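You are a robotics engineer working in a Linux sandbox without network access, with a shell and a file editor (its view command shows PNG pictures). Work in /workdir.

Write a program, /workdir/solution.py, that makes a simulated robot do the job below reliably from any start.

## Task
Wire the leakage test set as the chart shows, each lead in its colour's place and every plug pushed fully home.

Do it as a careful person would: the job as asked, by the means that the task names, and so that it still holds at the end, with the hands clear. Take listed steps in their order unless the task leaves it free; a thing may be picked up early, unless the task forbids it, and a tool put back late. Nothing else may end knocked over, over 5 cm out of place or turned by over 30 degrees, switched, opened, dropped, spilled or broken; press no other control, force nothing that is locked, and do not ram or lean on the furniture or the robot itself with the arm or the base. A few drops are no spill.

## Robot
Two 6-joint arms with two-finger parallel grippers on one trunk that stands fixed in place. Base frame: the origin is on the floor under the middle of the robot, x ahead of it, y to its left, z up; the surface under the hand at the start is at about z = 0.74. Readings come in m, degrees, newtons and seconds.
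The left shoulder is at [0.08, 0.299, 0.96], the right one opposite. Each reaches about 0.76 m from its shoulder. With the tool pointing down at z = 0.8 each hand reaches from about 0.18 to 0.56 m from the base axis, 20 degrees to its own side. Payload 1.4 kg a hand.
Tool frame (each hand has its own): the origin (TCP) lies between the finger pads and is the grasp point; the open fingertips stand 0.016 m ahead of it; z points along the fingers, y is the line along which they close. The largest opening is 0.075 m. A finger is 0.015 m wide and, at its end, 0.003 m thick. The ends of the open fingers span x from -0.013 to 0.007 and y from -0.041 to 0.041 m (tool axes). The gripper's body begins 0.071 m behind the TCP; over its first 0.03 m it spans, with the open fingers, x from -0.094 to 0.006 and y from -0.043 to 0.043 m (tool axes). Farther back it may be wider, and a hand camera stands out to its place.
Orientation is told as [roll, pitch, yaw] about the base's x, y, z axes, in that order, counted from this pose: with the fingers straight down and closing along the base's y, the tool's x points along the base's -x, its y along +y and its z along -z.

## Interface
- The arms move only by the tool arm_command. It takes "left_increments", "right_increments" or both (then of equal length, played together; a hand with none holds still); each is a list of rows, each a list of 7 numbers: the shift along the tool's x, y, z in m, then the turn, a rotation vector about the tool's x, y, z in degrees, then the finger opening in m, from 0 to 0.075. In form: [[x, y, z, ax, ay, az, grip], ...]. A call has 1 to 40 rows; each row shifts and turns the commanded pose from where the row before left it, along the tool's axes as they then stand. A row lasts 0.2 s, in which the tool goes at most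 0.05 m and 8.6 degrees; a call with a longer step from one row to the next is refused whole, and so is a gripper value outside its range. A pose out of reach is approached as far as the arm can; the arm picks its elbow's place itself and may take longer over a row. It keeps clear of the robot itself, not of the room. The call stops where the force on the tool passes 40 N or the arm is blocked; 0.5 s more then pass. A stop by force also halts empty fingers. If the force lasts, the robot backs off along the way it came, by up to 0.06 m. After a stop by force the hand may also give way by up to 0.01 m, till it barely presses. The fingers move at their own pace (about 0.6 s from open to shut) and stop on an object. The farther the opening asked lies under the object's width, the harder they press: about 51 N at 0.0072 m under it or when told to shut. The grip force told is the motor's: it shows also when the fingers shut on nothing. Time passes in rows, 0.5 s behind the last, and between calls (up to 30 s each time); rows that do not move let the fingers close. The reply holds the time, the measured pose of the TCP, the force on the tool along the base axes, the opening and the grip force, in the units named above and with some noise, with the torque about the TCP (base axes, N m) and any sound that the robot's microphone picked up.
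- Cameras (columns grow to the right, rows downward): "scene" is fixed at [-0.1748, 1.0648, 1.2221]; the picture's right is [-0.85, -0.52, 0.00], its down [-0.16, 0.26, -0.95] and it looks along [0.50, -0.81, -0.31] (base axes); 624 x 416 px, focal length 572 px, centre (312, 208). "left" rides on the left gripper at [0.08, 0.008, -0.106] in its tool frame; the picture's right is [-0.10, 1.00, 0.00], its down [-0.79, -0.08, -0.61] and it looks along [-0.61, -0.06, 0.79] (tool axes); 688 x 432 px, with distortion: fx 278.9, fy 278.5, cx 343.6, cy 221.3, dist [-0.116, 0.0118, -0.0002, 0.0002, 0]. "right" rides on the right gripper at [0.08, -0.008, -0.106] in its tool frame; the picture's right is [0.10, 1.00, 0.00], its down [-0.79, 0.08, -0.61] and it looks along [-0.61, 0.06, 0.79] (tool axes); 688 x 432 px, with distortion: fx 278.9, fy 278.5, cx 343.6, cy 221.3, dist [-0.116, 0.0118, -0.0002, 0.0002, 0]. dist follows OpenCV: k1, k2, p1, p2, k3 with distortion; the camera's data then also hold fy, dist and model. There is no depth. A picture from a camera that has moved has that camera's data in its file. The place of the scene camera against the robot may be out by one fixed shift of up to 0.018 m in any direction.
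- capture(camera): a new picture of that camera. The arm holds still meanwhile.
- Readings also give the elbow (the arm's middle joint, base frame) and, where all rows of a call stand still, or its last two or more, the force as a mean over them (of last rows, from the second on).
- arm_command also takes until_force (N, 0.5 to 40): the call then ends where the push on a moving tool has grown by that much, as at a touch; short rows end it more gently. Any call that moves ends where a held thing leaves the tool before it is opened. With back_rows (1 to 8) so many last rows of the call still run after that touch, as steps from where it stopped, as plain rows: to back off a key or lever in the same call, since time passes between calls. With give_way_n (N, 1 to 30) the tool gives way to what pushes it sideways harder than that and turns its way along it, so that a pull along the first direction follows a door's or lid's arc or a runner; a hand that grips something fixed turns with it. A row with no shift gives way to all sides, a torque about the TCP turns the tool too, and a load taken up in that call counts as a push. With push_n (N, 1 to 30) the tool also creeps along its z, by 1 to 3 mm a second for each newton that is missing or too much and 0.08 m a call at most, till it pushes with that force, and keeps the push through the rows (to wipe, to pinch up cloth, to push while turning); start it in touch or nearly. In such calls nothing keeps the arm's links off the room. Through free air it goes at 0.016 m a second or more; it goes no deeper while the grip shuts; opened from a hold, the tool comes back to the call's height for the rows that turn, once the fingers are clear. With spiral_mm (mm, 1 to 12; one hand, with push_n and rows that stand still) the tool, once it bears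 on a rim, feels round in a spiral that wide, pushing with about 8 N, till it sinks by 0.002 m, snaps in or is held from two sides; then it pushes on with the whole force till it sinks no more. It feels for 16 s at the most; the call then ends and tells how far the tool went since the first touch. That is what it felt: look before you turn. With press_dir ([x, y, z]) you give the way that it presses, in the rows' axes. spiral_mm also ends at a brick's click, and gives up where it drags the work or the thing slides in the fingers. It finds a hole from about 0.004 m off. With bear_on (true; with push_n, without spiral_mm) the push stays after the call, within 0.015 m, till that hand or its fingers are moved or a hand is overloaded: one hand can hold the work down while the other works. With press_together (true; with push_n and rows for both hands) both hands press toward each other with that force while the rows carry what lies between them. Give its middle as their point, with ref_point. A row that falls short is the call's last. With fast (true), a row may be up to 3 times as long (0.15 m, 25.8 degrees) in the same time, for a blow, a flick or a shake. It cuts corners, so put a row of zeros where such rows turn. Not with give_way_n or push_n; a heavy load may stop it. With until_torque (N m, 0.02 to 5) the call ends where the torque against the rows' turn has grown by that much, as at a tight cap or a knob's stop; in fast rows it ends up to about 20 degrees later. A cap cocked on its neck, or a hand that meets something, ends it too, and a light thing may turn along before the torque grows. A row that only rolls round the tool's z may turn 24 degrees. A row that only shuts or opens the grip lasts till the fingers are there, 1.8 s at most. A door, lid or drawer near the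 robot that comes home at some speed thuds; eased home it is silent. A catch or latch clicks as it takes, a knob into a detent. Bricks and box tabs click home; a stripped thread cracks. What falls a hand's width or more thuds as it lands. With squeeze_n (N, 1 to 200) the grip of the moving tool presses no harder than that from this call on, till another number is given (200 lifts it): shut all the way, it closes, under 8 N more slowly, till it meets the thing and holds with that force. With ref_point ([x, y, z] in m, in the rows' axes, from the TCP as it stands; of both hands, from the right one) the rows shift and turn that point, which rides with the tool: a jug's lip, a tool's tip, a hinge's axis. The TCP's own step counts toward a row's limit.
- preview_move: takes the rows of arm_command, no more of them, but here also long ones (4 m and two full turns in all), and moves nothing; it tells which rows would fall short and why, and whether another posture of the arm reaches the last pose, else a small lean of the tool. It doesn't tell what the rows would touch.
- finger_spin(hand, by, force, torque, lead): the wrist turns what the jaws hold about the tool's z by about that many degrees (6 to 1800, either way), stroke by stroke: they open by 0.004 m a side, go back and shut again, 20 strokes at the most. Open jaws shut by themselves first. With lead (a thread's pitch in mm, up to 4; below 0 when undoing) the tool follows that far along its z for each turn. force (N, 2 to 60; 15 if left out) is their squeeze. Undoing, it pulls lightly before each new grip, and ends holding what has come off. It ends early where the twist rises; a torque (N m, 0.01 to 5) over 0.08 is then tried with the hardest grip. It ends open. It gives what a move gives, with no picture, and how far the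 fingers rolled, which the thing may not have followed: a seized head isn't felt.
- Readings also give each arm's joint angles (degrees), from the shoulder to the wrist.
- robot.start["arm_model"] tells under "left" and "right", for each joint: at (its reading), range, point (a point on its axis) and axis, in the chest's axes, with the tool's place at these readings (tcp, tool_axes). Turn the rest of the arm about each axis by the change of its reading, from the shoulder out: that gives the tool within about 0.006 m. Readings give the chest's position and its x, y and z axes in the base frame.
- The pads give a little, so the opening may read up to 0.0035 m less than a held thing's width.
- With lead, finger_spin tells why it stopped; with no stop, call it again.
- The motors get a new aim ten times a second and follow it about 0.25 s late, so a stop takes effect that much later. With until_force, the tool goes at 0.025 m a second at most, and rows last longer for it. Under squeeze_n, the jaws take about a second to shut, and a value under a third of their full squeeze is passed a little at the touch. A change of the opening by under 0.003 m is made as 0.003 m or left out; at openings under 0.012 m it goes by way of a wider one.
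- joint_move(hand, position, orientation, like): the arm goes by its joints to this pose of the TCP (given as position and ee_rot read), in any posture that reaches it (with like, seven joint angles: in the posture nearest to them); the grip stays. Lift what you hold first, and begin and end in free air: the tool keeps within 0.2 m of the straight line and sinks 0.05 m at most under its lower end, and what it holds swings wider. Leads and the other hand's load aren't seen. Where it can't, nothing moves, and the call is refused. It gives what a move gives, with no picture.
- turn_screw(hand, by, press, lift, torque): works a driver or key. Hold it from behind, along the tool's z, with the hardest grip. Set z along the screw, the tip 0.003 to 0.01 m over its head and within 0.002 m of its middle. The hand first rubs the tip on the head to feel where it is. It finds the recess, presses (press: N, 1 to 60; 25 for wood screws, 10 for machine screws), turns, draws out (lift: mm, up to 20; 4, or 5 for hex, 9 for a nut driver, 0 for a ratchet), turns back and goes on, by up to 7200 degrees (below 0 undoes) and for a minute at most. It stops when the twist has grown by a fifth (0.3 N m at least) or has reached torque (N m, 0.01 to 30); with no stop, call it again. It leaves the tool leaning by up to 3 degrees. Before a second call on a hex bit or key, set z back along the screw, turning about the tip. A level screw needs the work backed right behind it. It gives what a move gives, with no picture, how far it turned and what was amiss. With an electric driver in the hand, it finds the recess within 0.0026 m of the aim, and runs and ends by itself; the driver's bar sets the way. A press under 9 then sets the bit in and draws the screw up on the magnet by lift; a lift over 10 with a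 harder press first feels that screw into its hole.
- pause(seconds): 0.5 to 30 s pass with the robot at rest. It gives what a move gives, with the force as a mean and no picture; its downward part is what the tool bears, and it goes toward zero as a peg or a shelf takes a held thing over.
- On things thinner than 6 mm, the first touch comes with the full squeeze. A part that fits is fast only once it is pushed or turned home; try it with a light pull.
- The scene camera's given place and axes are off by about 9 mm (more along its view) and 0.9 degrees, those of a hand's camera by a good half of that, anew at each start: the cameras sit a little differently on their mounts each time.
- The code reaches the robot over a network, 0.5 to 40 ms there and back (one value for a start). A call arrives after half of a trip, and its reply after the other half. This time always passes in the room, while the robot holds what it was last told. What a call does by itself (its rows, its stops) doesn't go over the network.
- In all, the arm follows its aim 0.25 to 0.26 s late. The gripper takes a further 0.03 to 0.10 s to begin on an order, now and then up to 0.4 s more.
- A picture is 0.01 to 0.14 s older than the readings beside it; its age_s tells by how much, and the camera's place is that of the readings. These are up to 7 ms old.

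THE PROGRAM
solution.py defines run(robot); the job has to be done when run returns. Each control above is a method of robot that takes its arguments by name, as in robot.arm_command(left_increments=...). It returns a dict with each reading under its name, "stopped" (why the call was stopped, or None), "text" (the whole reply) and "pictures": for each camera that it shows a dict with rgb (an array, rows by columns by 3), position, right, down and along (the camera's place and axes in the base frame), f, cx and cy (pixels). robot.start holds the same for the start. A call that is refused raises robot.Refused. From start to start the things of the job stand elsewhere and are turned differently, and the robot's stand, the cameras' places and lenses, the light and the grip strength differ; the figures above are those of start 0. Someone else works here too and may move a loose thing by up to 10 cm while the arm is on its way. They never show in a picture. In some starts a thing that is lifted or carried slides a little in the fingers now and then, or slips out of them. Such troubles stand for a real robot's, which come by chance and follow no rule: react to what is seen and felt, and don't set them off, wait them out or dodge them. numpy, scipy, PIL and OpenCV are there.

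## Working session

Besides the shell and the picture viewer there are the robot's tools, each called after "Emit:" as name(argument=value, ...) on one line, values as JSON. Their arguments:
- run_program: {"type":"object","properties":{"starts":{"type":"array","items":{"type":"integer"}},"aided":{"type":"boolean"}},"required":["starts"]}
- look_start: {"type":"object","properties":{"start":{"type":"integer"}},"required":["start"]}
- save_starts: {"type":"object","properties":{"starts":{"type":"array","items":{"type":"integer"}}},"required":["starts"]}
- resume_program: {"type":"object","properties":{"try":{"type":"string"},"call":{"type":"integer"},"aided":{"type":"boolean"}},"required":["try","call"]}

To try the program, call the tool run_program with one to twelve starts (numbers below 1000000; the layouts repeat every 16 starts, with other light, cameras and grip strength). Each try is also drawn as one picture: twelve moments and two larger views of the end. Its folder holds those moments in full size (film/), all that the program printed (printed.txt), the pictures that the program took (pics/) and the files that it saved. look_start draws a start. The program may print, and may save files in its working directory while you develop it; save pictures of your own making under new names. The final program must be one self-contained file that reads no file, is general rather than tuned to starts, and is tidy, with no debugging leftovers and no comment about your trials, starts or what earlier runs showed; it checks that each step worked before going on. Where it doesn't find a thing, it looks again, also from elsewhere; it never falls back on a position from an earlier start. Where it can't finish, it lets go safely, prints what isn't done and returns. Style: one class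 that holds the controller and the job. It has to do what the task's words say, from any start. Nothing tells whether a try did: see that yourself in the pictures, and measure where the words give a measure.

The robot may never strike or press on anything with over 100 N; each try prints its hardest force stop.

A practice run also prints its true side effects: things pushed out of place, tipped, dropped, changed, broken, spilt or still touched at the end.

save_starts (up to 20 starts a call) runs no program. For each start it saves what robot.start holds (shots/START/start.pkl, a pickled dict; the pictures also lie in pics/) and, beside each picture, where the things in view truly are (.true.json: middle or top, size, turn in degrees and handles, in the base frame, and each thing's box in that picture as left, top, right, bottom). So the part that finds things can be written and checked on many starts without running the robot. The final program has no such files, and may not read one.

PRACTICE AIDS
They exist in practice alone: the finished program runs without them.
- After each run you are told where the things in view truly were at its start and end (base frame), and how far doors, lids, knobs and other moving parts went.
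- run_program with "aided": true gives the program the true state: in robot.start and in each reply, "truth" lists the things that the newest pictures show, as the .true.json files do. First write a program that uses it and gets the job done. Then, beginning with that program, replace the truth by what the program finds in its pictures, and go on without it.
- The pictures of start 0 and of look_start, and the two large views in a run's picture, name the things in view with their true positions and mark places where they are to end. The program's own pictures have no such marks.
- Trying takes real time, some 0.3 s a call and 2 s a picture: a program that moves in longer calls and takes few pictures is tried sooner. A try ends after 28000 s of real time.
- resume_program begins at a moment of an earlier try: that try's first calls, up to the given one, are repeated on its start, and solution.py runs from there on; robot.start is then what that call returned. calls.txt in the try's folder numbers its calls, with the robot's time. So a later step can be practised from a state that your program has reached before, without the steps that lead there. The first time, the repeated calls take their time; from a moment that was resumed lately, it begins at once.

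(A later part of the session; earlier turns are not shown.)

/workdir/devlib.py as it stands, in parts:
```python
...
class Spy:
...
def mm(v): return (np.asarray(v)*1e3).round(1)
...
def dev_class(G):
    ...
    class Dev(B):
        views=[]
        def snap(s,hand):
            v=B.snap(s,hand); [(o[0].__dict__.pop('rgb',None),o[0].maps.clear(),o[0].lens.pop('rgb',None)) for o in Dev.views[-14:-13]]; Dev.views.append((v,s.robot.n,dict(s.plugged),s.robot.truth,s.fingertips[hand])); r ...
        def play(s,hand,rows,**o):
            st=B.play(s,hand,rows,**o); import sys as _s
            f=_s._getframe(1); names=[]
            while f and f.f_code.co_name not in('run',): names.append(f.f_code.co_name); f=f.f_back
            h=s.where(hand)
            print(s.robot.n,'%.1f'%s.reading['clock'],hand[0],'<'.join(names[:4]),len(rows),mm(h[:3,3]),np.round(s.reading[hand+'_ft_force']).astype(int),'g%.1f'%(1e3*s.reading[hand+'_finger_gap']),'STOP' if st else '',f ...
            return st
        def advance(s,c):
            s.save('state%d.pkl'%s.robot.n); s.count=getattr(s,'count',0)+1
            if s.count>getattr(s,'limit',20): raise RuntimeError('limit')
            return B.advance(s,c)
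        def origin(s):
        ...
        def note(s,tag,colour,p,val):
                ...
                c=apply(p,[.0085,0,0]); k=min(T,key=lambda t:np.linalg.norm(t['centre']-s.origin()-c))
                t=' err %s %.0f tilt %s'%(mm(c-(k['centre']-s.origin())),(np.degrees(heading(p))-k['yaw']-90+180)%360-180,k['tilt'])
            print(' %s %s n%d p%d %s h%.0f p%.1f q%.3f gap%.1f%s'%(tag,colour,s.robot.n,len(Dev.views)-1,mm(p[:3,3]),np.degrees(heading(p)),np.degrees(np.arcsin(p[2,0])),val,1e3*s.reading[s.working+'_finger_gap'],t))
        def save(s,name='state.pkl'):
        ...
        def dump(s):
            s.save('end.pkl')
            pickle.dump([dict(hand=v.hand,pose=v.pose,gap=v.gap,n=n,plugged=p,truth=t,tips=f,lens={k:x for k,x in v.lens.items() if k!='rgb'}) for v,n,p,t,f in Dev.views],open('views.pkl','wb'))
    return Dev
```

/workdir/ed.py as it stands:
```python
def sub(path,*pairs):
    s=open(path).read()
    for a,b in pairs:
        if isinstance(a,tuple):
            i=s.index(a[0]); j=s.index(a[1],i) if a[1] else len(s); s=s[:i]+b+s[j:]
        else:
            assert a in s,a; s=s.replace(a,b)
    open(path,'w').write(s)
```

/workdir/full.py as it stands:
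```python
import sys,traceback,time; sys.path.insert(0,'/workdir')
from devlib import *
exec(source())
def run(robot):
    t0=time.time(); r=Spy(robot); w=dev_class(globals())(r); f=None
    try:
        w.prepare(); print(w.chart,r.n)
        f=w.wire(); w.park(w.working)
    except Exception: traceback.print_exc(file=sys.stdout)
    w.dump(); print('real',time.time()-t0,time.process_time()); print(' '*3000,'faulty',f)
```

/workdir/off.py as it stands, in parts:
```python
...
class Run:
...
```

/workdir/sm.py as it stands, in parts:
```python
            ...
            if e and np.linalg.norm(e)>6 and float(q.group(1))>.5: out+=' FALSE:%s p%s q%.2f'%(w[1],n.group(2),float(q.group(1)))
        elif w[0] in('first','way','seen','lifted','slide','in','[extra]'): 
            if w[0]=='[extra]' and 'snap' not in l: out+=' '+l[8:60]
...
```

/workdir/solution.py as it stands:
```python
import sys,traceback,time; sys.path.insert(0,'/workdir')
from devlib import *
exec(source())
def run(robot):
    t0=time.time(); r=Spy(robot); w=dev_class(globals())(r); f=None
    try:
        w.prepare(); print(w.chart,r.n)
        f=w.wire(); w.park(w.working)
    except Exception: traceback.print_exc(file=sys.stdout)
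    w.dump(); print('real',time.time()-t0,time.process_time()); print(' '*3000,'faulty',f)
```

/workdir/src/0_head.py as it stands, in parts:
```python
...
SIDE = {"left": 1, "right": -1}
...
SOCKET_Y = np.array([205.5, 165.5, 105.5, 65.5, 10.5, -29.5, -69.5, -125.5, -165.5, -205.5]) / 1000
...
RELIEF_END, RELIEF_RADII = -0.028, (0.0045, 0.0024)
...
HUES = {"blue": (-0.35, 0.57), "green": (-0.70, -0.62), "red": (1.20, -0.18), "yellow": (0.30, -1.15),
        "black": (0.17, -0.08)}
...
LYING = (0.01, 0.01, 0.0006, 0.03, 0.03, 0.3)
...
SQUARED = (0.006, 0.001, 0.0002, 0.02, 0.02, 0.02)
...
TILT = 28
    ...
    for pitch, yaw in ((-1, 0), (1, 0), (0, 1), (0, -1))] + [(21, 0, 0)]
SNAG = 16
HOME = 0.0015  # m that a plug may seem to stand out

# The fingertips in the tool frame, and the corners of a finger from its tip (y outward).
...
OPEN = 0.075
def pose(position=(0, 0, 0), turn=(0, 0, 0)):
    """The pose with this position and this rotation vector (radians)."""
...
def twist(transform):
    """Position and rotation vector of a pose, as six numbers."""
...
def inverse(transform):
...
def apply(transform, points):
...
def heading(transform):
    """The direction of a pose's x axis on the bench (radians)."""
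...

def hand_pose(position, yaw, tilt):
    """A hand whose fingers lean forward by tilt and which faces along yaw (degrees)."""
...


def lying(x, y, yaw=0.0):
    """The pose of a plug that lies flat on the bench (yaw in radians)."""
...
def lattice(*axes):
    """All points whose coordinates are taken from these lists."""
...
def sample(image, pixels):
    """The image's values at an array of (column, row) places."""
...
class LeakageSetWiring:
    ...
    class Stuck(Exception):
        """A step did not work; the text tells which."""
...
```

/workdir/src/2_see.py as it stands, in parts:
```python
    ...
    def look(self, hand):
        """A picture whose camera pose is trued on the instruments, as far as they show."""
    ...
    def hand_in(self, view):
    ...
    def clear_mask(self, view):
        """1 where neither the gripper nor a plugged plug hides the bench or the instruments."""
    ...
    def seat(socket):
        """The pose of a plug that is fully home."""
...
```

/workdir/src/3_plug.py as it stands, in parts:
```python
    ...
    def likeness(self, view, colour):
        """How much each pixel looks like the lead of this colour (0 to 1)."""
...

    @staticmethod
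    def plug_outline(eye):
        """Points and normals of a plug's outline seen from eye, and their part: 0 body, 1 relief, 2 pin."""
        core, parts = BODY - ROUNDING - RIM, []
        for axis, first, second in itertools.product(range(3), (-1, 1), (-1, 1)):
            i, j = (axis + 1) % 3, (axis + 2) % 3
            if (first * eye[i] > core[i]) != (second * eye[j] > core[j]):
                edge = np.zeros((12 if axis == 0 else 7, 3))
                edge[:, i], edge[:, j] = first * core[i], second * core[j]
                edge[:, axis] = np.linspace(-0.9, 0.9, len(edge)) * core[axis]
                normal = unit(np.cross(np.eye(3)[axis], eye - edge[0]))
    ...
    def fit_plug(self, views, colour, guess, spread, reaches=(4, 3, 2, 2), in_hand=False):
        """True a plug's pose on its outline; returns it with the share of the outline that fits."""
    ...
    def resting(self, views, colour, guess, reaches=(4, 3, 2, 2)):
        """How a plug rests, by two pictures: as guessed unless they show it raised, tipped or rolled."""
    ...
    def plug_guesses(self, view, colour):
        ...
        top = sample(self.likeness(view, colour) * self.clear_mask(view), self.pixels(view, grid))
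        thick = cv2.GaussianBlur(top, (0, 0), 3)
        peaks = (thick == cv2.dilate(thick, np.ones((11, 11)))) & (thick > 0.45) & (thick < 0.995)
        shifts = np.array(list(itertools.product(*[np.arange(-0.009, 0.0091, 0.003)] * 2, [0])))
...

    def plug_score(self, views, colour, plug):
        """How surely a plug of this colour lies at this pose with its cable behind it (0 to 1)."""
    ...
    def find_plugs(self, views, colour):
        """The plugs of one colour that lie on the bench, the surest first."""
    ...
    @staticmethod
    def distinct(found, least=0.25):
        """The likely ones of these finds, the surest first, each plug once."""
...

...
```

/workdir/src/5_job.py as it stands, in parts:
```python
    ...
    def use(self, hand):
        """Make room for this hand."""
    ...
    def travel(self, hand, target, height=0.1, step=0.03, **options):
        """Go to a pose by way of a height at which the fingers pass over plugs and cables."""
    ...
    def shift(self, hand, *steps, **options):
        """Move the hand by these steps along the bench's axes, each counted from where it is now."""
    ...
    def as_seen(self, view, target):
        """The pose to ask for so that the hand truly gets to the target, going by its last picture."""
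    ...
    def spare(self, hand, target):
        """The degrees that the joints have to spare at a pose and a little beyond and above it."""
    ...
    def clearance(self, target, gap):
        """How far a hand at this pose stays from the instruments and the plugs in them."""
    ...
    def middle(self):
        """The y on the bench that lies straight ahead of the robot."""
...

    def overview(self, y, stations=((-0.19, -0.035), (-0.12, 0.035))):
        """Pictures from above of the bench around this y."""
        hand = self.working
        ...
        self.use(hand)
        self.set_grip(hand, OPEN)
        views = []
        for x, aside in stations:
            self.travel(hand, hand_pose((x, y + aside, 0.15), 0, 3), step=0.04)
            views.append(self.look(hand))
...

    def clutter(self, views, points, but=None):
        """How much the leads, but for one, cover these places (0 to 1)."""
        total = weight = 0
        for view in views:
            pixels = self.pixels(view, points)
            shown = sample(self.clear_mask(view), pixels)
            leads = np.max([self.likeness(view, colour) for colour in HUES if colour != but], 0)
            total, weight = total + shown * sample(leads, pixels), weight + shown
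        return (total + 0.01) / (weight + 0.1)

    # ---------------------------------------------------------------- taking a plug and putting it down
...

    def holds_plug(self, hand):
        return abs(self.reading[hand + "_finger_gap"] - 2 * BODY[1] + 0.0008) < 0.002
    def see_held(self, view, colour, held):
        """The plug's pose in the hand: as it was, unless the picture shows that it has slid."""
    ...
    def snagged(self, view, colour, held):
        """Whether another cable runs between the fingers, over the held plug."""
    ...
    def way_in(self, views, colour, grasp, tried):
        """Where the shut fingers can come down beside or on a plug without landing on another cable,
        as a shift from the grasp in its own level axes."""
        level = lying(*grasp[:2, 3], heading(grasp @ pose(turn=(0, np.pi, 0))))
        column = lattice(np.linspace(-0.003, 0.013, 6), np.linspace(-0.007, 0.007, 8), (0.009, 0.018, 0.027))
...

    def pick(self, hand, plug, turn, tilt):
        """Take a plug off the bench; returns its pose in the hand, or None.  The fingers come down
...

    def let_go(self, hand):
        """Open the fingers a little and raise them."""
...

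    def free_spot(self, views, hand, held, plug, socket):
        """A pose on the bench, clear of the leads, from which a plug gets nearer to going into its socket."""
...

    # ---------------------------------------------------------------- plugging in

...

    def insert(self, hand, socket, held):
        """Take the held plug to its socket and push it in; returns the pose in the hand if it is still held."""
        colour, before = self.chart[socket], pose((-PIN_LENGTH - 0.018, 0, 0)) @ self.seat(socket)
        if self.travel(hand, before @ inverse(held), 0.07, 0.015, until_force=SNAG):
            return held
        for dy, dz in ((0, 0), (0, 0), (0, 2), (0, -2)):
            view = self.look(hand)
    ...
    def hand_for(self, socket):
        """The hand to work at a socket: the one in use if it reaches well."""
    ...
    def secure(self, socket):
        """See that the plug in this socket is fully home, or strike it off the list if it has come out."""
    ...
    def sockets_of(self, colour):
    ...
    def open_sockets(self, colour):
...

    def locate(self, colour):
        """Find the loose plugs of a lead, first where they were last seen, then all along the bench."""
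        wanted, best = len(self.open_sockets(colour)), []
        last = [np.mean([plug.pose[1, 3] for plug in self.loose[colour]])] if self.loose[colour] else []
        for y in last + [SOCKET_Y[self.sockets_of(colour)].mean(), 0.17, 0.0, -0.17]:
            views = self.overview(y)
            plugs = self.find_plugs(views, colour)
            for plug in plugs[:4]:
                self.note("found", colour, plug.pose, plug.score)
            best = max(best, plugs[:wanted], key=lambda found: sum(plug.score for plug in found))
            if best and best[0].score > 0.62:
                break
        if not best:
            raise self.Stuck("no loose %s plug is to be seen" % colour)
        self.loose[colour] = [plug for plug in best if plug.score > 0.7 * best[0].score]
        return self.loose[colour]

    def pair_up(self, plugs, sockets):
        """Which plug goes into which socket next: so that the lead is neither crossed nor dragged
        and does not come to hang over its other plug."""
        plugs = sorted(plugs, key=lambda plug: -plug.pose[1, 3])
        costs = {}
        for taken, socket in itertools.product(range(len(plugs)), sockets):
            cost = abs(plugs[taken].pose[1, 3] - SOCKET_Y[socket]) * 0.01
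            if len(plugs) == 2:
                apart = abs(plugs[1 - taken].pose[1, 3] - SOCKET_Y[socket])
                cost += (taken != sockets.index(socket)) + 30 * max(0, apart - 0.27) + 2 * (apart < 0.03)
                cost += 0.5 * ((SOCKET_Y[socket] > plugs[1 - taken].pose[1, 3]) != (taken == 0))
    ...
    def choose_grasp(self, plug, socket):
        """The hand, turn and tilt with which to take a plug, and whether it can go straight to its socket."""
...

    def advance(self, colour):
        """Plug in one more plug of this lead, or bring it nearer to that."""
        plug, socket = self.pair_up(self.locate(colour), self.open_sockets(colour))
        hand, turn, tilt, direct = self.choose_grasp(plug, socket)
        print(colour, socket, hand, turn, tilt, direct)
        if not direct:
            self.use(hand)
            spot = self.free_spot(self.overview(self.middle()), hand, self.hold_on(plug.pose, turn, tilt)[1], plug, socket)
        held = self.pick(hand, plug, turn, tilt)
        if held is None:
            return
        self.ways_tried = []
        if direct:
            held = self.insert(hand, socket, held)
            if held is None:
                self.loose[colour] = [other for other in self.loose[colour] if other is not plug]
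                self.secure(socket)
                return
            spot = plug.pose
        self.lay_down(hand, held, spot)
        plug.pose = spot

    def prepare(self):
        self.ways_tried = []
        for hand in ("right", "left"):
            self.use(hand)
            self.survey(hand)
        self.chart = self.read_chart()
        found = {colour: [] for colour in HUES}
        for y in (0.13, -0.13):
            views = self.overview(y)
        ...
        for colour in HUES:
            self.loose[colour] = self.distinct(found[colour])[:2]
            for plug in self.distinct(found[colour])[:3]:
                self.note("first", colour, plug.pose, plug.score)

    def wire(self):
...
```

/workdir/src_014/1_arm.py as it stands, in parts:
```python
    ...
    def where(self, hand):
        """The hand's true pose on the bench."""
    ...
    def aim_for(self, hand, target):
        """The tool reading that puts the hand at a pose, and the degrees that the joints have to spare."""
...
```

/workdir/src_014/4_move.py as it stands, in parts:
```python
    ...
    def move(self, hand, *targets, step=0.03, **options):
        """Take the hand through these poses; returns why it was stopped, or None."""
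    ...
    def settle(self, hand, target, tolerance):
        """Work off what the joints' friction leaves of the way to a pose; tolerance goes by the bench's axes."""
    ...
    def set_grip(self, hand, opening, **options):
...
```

View /workdir/v/m.png

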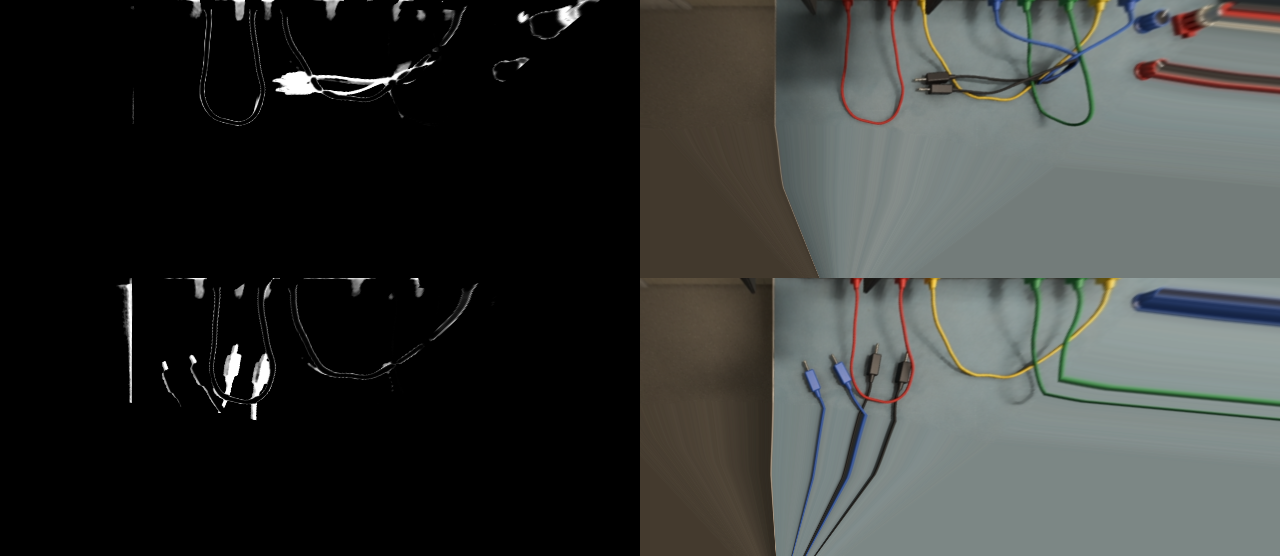

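```bash
cd /workdir; export OMP_NUM_THREADS=1; python3 - <<'E'
from ed import sub
sub('src/3_plug.py',
("        thick = cv2.GaussianBlur(top, (0, 0), 3)\n","        thick = 0.9 * cv2.GaussianBlur(top, (0, 0), 3) + 0.1 * cv2.GaussianBlur(top, (0, 0), 6)\n"),
(" & (thick > 0.45) & (thick < 0.995)"," & (thick > 0.42)"),
("    def distinct(found, least=0.25):","    def distinct(found, least=0.2):"))
sub('src/0_head.py',("SNAG = 16\n","SNAG = 16\nSLACK = 0.28  # m that a lead's plugs can be apart without a pull\n"))
sub('src/5_job.py',
(("    @staticmethod\n    def hold_on(","    def holds_plug("),'''    @staticmethod
    def hold_on(plug, turn=0, tilt=TILT):
        """The hand's pose on a resting plug, turned against it by some degrees, and the plug's pose in
        that hand once the fingers have squared it up."""
        pads = pose(apply(plug, [-0.007, 0, 0]), (0, 0, heading(plug) + np.radians(turn)))
        pads = pads @ pose(turn=(0, -np.arcsin(plug[2, 0]) * np.cos(np.radians(turn)), 0))
        grasp = pads @ hand_pose((-0.006, 0, -0.0025), 0, tilt)
        return grasp, inverse(grasp) @ pads @ pose(turn=(0, 0, np.pi * (abs(turn) > 90))) @ pose((0.007, 0, 0))

'''),
(("    def pick(","    def let_go("),'''    def close_look(self, hand, plug, turn, tilt):
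        """Look at a plug from beside and from behind; returns the pictures and its pose, or None for that."""
        hover = pose((0, 0, 0.05)) @ self.hold_on(plug.pose, turn, tilt)[0]
        sides = [pose((0, 0, 0.03)) @ hover @ pose((0, aside, 0)) for aside in (-0.055, 0.055)]
        self.travel(hand, max(sides, key=lambda side: min(self.spare(hand, side), 15) + 1000 * min(self.clearance(side, 0.03), 0.015)))
        views = [self.look(hand)]
        self.move(hand, pose((0, 0, 0.02)) @ hover, hover)
        views.append(self.look(hand))
        flat, share = self.fit_plug(views[1:], plug.colour, lying(*plug.pose[:2, 3], heading(plug.pose)), LYING, (8, 5, 3, 2))
        self.note("flat", plug.colour, flat, share)
        poses = [self.resting(views, plug.colour, guess, (6, 4, 3, 2)) for guess in (flat, plug.pose)]
        if poses[0] is flat and share > 0.7:
            poses = [flat]
        score, seen = max(((self.plug_score(views, plug.colour, seen), seen) for seen in poses), key=lambda pair: pair[0])
        self.note("hover", plug.colour, seen, score)
        return views, seen if score > 0.25 else None

    def pick(self, hand, plug, turn, tilt):
        """Shut the fingers on a plug; returns its pose in the hand, or None.  The fingers come down
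        shut and open only just above the plug, so that they part any cables that hang over it."""
        self.use(hand)
        self.grip[hand] = opening = 0.024 + 0.0003 * min(abs(turn), 180 - abs(turn))
        views, seen = self.close_look(hand, plug, turn, tilt)
        if seen is None:
            self.mistaken.append(plug)
            return None
        plug.pose = seen
        grasp, held = self.hold_on(seen, turn, tilt)
        aside = self.way_in(views, plug.colour, grasp, self.ways_tried)
        grasp = self.as_seen(views[1], grasp)
        self.set_grip(hand, 0.0)
        above = pose((0, 0, 0.02)) @ grasp
        self.move(hand, pose(aside + [0, 0, 0.025]) @ above, pose(aside + [0, 0, 0.001]) @ above, step=0.008)
        if aside.any():
            self.settle(hand, pose(aside) @ above, 0.002)
            self.move(hand, above, step=0.005)
        self.settle(hand, above, 0.0015)
        self.set_grip(hand, opening)
        if not self.move(hand, pose((0, 0, 0.001)) @ grasp, step=0.005, until_force=SNAG):
            self.settle(hand, grasp, 0.0013)
        self.set_grip(hand, 0.0)
        view = self.look(hand)
        off = twist(inverse(self.hand_in(view) @ held) @ self.hold_on(seen)[0] @ self.hold_on(seen)[1])
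        held = held @ pose(np.clip(off[:3], -0.004, 0.004) * [1, 0, 1], off[3:] * [0, 1, 0])
        shut, share = self.fit_plug([view], plug.colour, self.hand_in(view) @ held, SQUARED, (8, 5, 3, 2), in_hand=True)
        self.note("seen", plug.colour, shut, share)
        pushed = (inverse(self.hand_in(view) @ held) @ shut)[0, 3]
        self.note("shut", plug.colour, self.hand_in(view) @ held, self.hand_in(view)[2, 3])
        if self.reading[hand + "_finger_gap"] > 0.007:
            return held @ pose((pushed * (abs(pushed) > 0.003), 0, 0))
        self.let_go(hand)
        return None

    def lift(self, hand, colour, held):
        """Raise the plug a little; returns whether it comes freely and sits well in the fingers."""
        if not self.holds_plug(hand):
            return False
        back = -0.01 * (self.where(hand) @ held)[:3, 0]
        if self.shift(hand, back + [0, 0, 0.006], back + [0, 0, 0.04], until_force=SNAG):
            return False
        view = self.look(hand)
        self.note("lifted", colour, self.hand_in(view) @ held, 0)
        return self.holds_plug(hand) and not self.snagged(view, colour, self.see_held(view, colour, held))

    def carry(self, hand, held, goal, anchor):
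        """Take the held plug to a pose in an arc as high as its lead allows, whose other end is at the
        anchor.  The cable thus comes out from under others and is laid over them.  Returns whether it got there."""
        start, end = self.where(hand), goal @ inverse(held)
        swing = facing(end) - facing(start)
        way = []
        for share in np.linspace(0, 1, 7):
            step = pose(turn=(0, 0, share * swing)) @ start
            step[:3, 3] += share * (end[:3, 3] - start[:3, 3]) + start[:3, 3] - step[:3, 3]
            step[0, 3] = min(step[0, 3], -0.085)
            step[2, 3] = np.clip(np.sqrt(max(0, SLACK ** 2 - np.sum((step[:2, 3] - anchor[:2]) ** 2))), 0.075, 0.18)
            while step[2, 3] > 0.095 and self.aim_for(hand, step)[1] < 3:
                step[2, 3] -= 0.02
            way.append(step)
        stopped = self.move(hand, *way, pose((0, 0, 0.03)) @ end, end, step=0.02, until_force=SNAG)
        return not stopped and self.holds_plug(hand)

'''),
(("    def free_spot(","    # ---------------------------------------------------------------- plugging in"),'''    def free_spot(self, views, hand, held, plug, near, taker):
        """A pose for a plug on the bench near this place and clear of the leads, turned toward the sockets
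        as far as the hand can, and in reach of the taker."""
        patch = lattice(np.arange(-0.033, 0.037, 0.003), np.arange(-0.018, 0.019, 0.003), (0.003, 0.025))
        spots = lattice(np.arange(-0.2, -0.065, 0.01), np.arange(-0.22, 0.231, 0.01), [0])
        cost = self.clutter(views, spots[:, None] + patch).mean(1) + 0.4 * np.linalg.norm(spots[:, :2] - near, axis=1)
        cost += np.maximum(0, SIDE[hand] * (self.middle() - spots[:, 1]) - 0.15) * 10
        cost += np.maximum(0, SIDE[taker] * (self.middle() - spots[:, 1]) - 0.15) * 10
        for share in (0, 0.25, 0.5, 0.75, 1):
            for x, y, _ in spots[np.argsort(cost)[:40]]:
                spot = lying(x, y, share * heading(plug.pose))
                if self.spare(hand, spot @ inverse(held)) > 6 and (share or self.spare(taker, self.hold_on(spot)[0]) > 10):
                    return spot
        return lying(*plug.pose[:2, 3], heading(plug.pose))

    def lay_down(self, hand, held, spot):
        """Put the held plug on the bench at this pose, or as near to it as its lead lets it come."""
        target, here = spot @ inverse(held), self.where(hand)
        height = 0.07 if np.linalg.norm(here[:2, 3] - target[:2, 3]) > 0.06 else 0.02
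        if self.travel(hand, pose((0, 0, 0.004)) @ target, height, 0.015, until_force=SNAG):
            here = self.where(hand)
            self.shift(hand, (min(0, -0.07 - here[0, 3]), 0, 0.01 - here[2, 3]), until_force=SNAG)
        else:
            self.settle(hand, target, (0.005, 0.005, 0.002))
        self.let_go(hand)

'''),
('''        if self.travel(hand, before @ inverse(held), 0.07, 0.015, until_force=SNAG):
            return held
''','''        if not self.carry(hand, held, before, anchor):
            return held
'''),
("    def insert(self, hand, socket, held):","    def insert(self, hand, socket, held, anchor):"),
(("    def locate(","    def pair_up("),'''    def locate(self, colour):
        """Find the loose plugs of a lead, first where they were last seen, then all along the bench.
        Returns them and the pictures that show them."""
        wanted, best, shown = len(self.open_sockets(colour)), [], []
        places = [(0, np.mean([plug.pose[1, 3] for plug in self.loose[colour]]))] if self.loose[colour] else []
        for x, y in places + [(0, SOCKET_Y[self.sockets_of(colour)].mean()), (0.03, 0.17), (-0.05, 0.09), (0.03, 0),
                              (-0.05, -0.09), (0.03, -0.17), (-0.06, 0.2), (-0.06, -0.2)]:
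            views = self.overview(y, x)
            plugs = self.find_plugs(views, colour)
            for plug in plugs:
                plug.score *= 0.6 ** sum(np.linalg.norm(plug.pose - other.pose) < 0.015 for other in self.mistaken)
                plug.score *= 0.5 if abs(plug.pose[1, 3]) > 0.275 else 1
            plugs = self.distinct(plugs)[:wanted]
            for plug in plugs:
                self.note("found", colour, plug.pose, plug.score)
            if plugs and (not best or plugs[0].score > best[0].score):
                best, shown = plugs, views
            if best and best[0].score > 0.42:
                break
        if not best:
            raise self.Stuck("no loose %s plug is to be seen" % colour)
        self.loose[colour] = [plug for plug in best if plug.score > min(0.42, 0.7 * best[0].score)]
        return self.loose[colour], shown

'''),
("np.linalg.norm(plug.pose - other.pose) < 0.015","np.linalg.norm((plug.pose - other.pose)[:3, 3]) < 0.012"),
("    def overview(self, y, stations=((-0.19, -0.035), (-0.12, 0.035))):\n        \"\"\"Pictures from above of the bench around this y.\"\"\"","    def overview(self, y, ahead=0.0):\n        \"\"\"Two pictures from above of the bench around this y.\"\"\""),
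("""        for x, aside in stations:
            self.travel(hand, hand_pose((x, y + aside, 0.15), 0, 3), step=0.04)""","""        for x, aside in ((-0.2, -0.035), (-0.13, 0.035)):
            self.travel(hand, hand_pose((x + ahead, y + aside, 0.15), 0, 3), step=0.04)"""),
("        self.set_grip(hand, OPEN)\n        views = []","        self.grip[hand] = OPEN\n        views = []"),
("                cost += (taken != sockets.index(socket)) + 30","                cost += (taken != sockets.index(socket)) * (1 - 2 * (self.cross and plugs[0].colour == 'blue')) + 30"),
(("    def advance(","    def prepare("),'''    def advance(self, colour):
        """Plug in one more plug of this lead, or bring it nearer to that."""
        plugs, views = self.locate(colour)
        plug, socket = self.pair_up(plugs, self.open_sockets(colour))
        ends = [self.seat(other) @ pose((RELIEF_END, 0, 0)) for other in self.sockets_of(colour) if other in self.plugged]
        anchor = (ends + [other.pose for other in plugs if other is not plug] + [plug.pose])[0][:3, 3]
        hand, turn, tilt, direct = self.choose_grasp(plug, socket)
        print(colour, socket, hand, turn, tilt, direct)
        self.use(hand)
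        if not direct:
            views = views + self.overview(self.middle())
        held = self.pick(hand, plug, turn, tilt)
        if held is None:
            return
        near, taker = plug.pose[:2, 3], hand
        if self.lift(hand, colour, held):
            self.ways_tried = []
            if direct:
                held = self.insert(hand, socket, held, anchor)
            else:
                near, taker = (-0.11, SOCKET_Y[socket]), self.hand_for(socket)
                self.carry(hand, held, pose((0, 0, 0.03)) @ self.free_spot(views, hand, held, plug, near, taker), anchor)
        if held is None:
            self.loose[colour] = [other for other in plugs if other is not plug]
            self.secure(socket)
        elif self.reading[hand + "_finger_gap"] > 0.007:
            plug.pose = self.free_spot(views, hand, held, plug, near, taker)
            self.lay_down(hand, held, plug.pose)

'''),
("        self.ways_tried = []\n        for hand in (\"right\"","        self.ways_tried, self.mistaken = [], []\n        for hand in (\"right\""),
("            for plug in self.distinct(found[colour])[:3]:\n                self.note(\"first\", colour, plug.pose, plug.score)\n",""),
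("            self.loose[colour] = self.distinct(found[colour])[:2]","            self.loose[colour] = self.distinct(found[colour], 0.42)[:2]"),
("        level = lying(*grasp[:2, 3], heading(grasp @ pose(turn=(0, np.pi, 0))))","        level = lying(*grasp[:2, 3], facing(grasp))"),
("""        total = weight = 0
        for view in views:
            pixels = self.pixels(view, points)
            shown = sample(self.clear_mask(view), pixels)
            leads = np.max([self.likeness(view, colour) for colour in HUES if colour != but], 0)
""","""        total = weight = 0
        for view in views:
            pixels = self.pixels(view, points)
            shown = sample(self.clear_mask(view), pixels)
            leads = np.max([self.likeness(view, colour) for colour in HUES if colour != but], 0)
            if but:
                leads = leads * (1 - cv2.dilate(self.likeness(view, but), np.ones((3, 3))))
"""),
)
sub('src/0_head.py',("def hand_pose(",'''def facing(hand):
    """The direction on the bench in which a hand faces (radians)."""
    return np.arctan2(-hand[0, 1], hand[1, 1])


def hand_pose('''))
sub('src/5_job.py',("""            step = pose(turn=(0, 0, share * swing)) @ start
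            step[:3, 3] += share * (end[:3, 3] - start[:3, 3]) + start[:3, 3] - step[:3, 3]
""","""            step = pose(turn=(0, 0, share * swing)) @ start
            step[:3, 3] = start[:3, 3] + share * (end[:3, 3] - start[:3, 3])
"""))
sub('devlib.py',("        views=[]\n","        views=[]; cross=int(os.getcwd().split('start')[-1] or 0)//16%2==1 if 'start' in os.getcwd() else False\n"),
("(np.degrees(heading(p))-k['yaw']-90+180)%360-180","(np.degrees(heading(p))-k['yaw']+45)%90-45"))
E
python3 ev.py 014_start1 014_start7 | head -12
cat > t6.py <<'E'
from off import *
R=Run('014_start1'); w=R.w
for yaw in (0,30,-100,170):
  for turn in (0,15,180):
    p=lying(-.1,.05,np.radians(yaw))@pose((0,0,.002),(0,-.1,0))@pose(turn=(.6,0,0)); g,h=w.hold_on(p,turn); q=g@h
    print(yaw,turn,mm(g[:3,3]),np.degrees(facing(g)).round(),mm(q[:3,3]-p[:3,3]),(q[:3,0]-p[:3,0]).round(2),q[2,1].round(3))
E
python3 t6.py
```

```text
[-1, 0.01, 0.4, 0.5, 0.6, 0.7, 0.8, 0.9, 2] 
T [ 0 13  9  8  4  2 12 51] 
F [ 0 17  0  0  0  0  0  0]
T 014_start7 94 black 0.23 [-141.9   29.4    7. ]
T 014_start7 92 black 0.23 [-141.9   29.4    7. ]
T 014_start7 82 black 0.25 [-121.5   74.     7. ]
T 014_start7 104 black 0.27 [-142.8   29.     7. ]
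T 014_start7 92 black 0.28 [-125.3   50.8    9.6]
T 014_start7 72 black 0.29 [-146.3   83.8    7. ]
T 014_start7 96 black 0.31 [-125.3   50.8    9.6]
T 014_start7 94 black 0.31 [-125.3   50.8    9.6]
T 014_start7 102 black 0.33 [-142.8   29.     7. ]
0 0 [-112.7   50.     5.2] -0.0 [ 0.  0. -0.] [-0.  0. -0.] 0.0
0 15 [-112.5   48.5    5.2] 15.0 [-0.2  1.8 -0. ] [-0.03  0.26 -0.  ] -0.0
0 180 [-100.7   50.     6.4] 180.0 [0. 0. 0.] [ 0. -0.  0.] 0.0
30 0 [-111.    43.7    5.2] 30.0 [ 0.  0. -0.] [ 0. -0. -0.] 0.0
30 15 [-110.1   42.5    5.2] 45.0 [-1.1  1.4 -0. ] [-0.16  0.21 -0.  ] 0.0
30 180 [-100.6   49.6    6.4] -150.0 [ 0. -0.  0.] [ 0. -0.  0.] 0.0
-100 0 [-97.8  62.5   5.2] -100.0 [ 0.  0. -0.] [0. 0. 0.] 0.0
-100 15 [-99.3  62.6   5.2] -85.0 [ 1.8 -0.1 -0. ] [ 0.26 -0.01 -0.  ] -0.0
-100 180 [-99.9  50.7   6.4] 80.0 [0. 0. 0.] [-0.  0.  0.] -0.0
170 0 [-87.5  47.8   5.2] 170.0 [ 0. -0.  0.] [ 0. -0.  0.] 0.0
170 15 [-87.4  49.3   5.2] -175.0 [-0.1 -1.8 -0. ] [-0.01 -0.26 -0.  ] 0.0
170 180 [-99.3  49.9   6.4] -10.0 [ 0. -0.  0.] [0. 0. 0.] 0.0
```

```bash
cd /workdir; export OMP_NUM_THREADS=1; python3 - <<'E'
from ed import sub
sub('devlib.py',
(("            v=B.snap(s,hand);","        def play("),'''            v=B.snap(s,hand); Dev.views.append(dict(hand=hand,pose=v.pose,gap=v.gap,n=s.robot.n,plugged=dict(s.plugged),truth=s.robot.truth,tips=s.fingertips[hand],lens={k:x for k,x in v.lens.items() if k!='rgb'})); return v
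        def look(s,hand):
            v=B.look(s,hand); Dev.views[-1]['pose']=v.pose; return v
'''),
(("            pickle.dump([dict(hand=v.hand","    return Dev"),"            pickle.dump(Dev.views,open('views.pkl','wb'))\n"),
("            s.save('state%d.pkl'%s.robot.n); s.count","            s.save('state%d.pkl'%s.robot.n); s.dump(); s.count"))
sub('full.py',("print('real',time.time()-t0,time.process_time())","import resource; print('real',round(time.time()-t0),round(time.process_time()),resource.getrusage(0).ru_maxrss>>10)"),("' '*3000","' '*30"))
sub('sm.py',("('first','way',","('first','flat','way',"))
E
sed -i "s/print(' '\*30,'faulty',f)/print(' '*3000,'faulty',f)/" full.py; cp full.py solution.py; python3 -c "import solution"; python3 -m pyflakes <(cat src/*.py) 2>/dev/null | head
```

```text
(no output)
```

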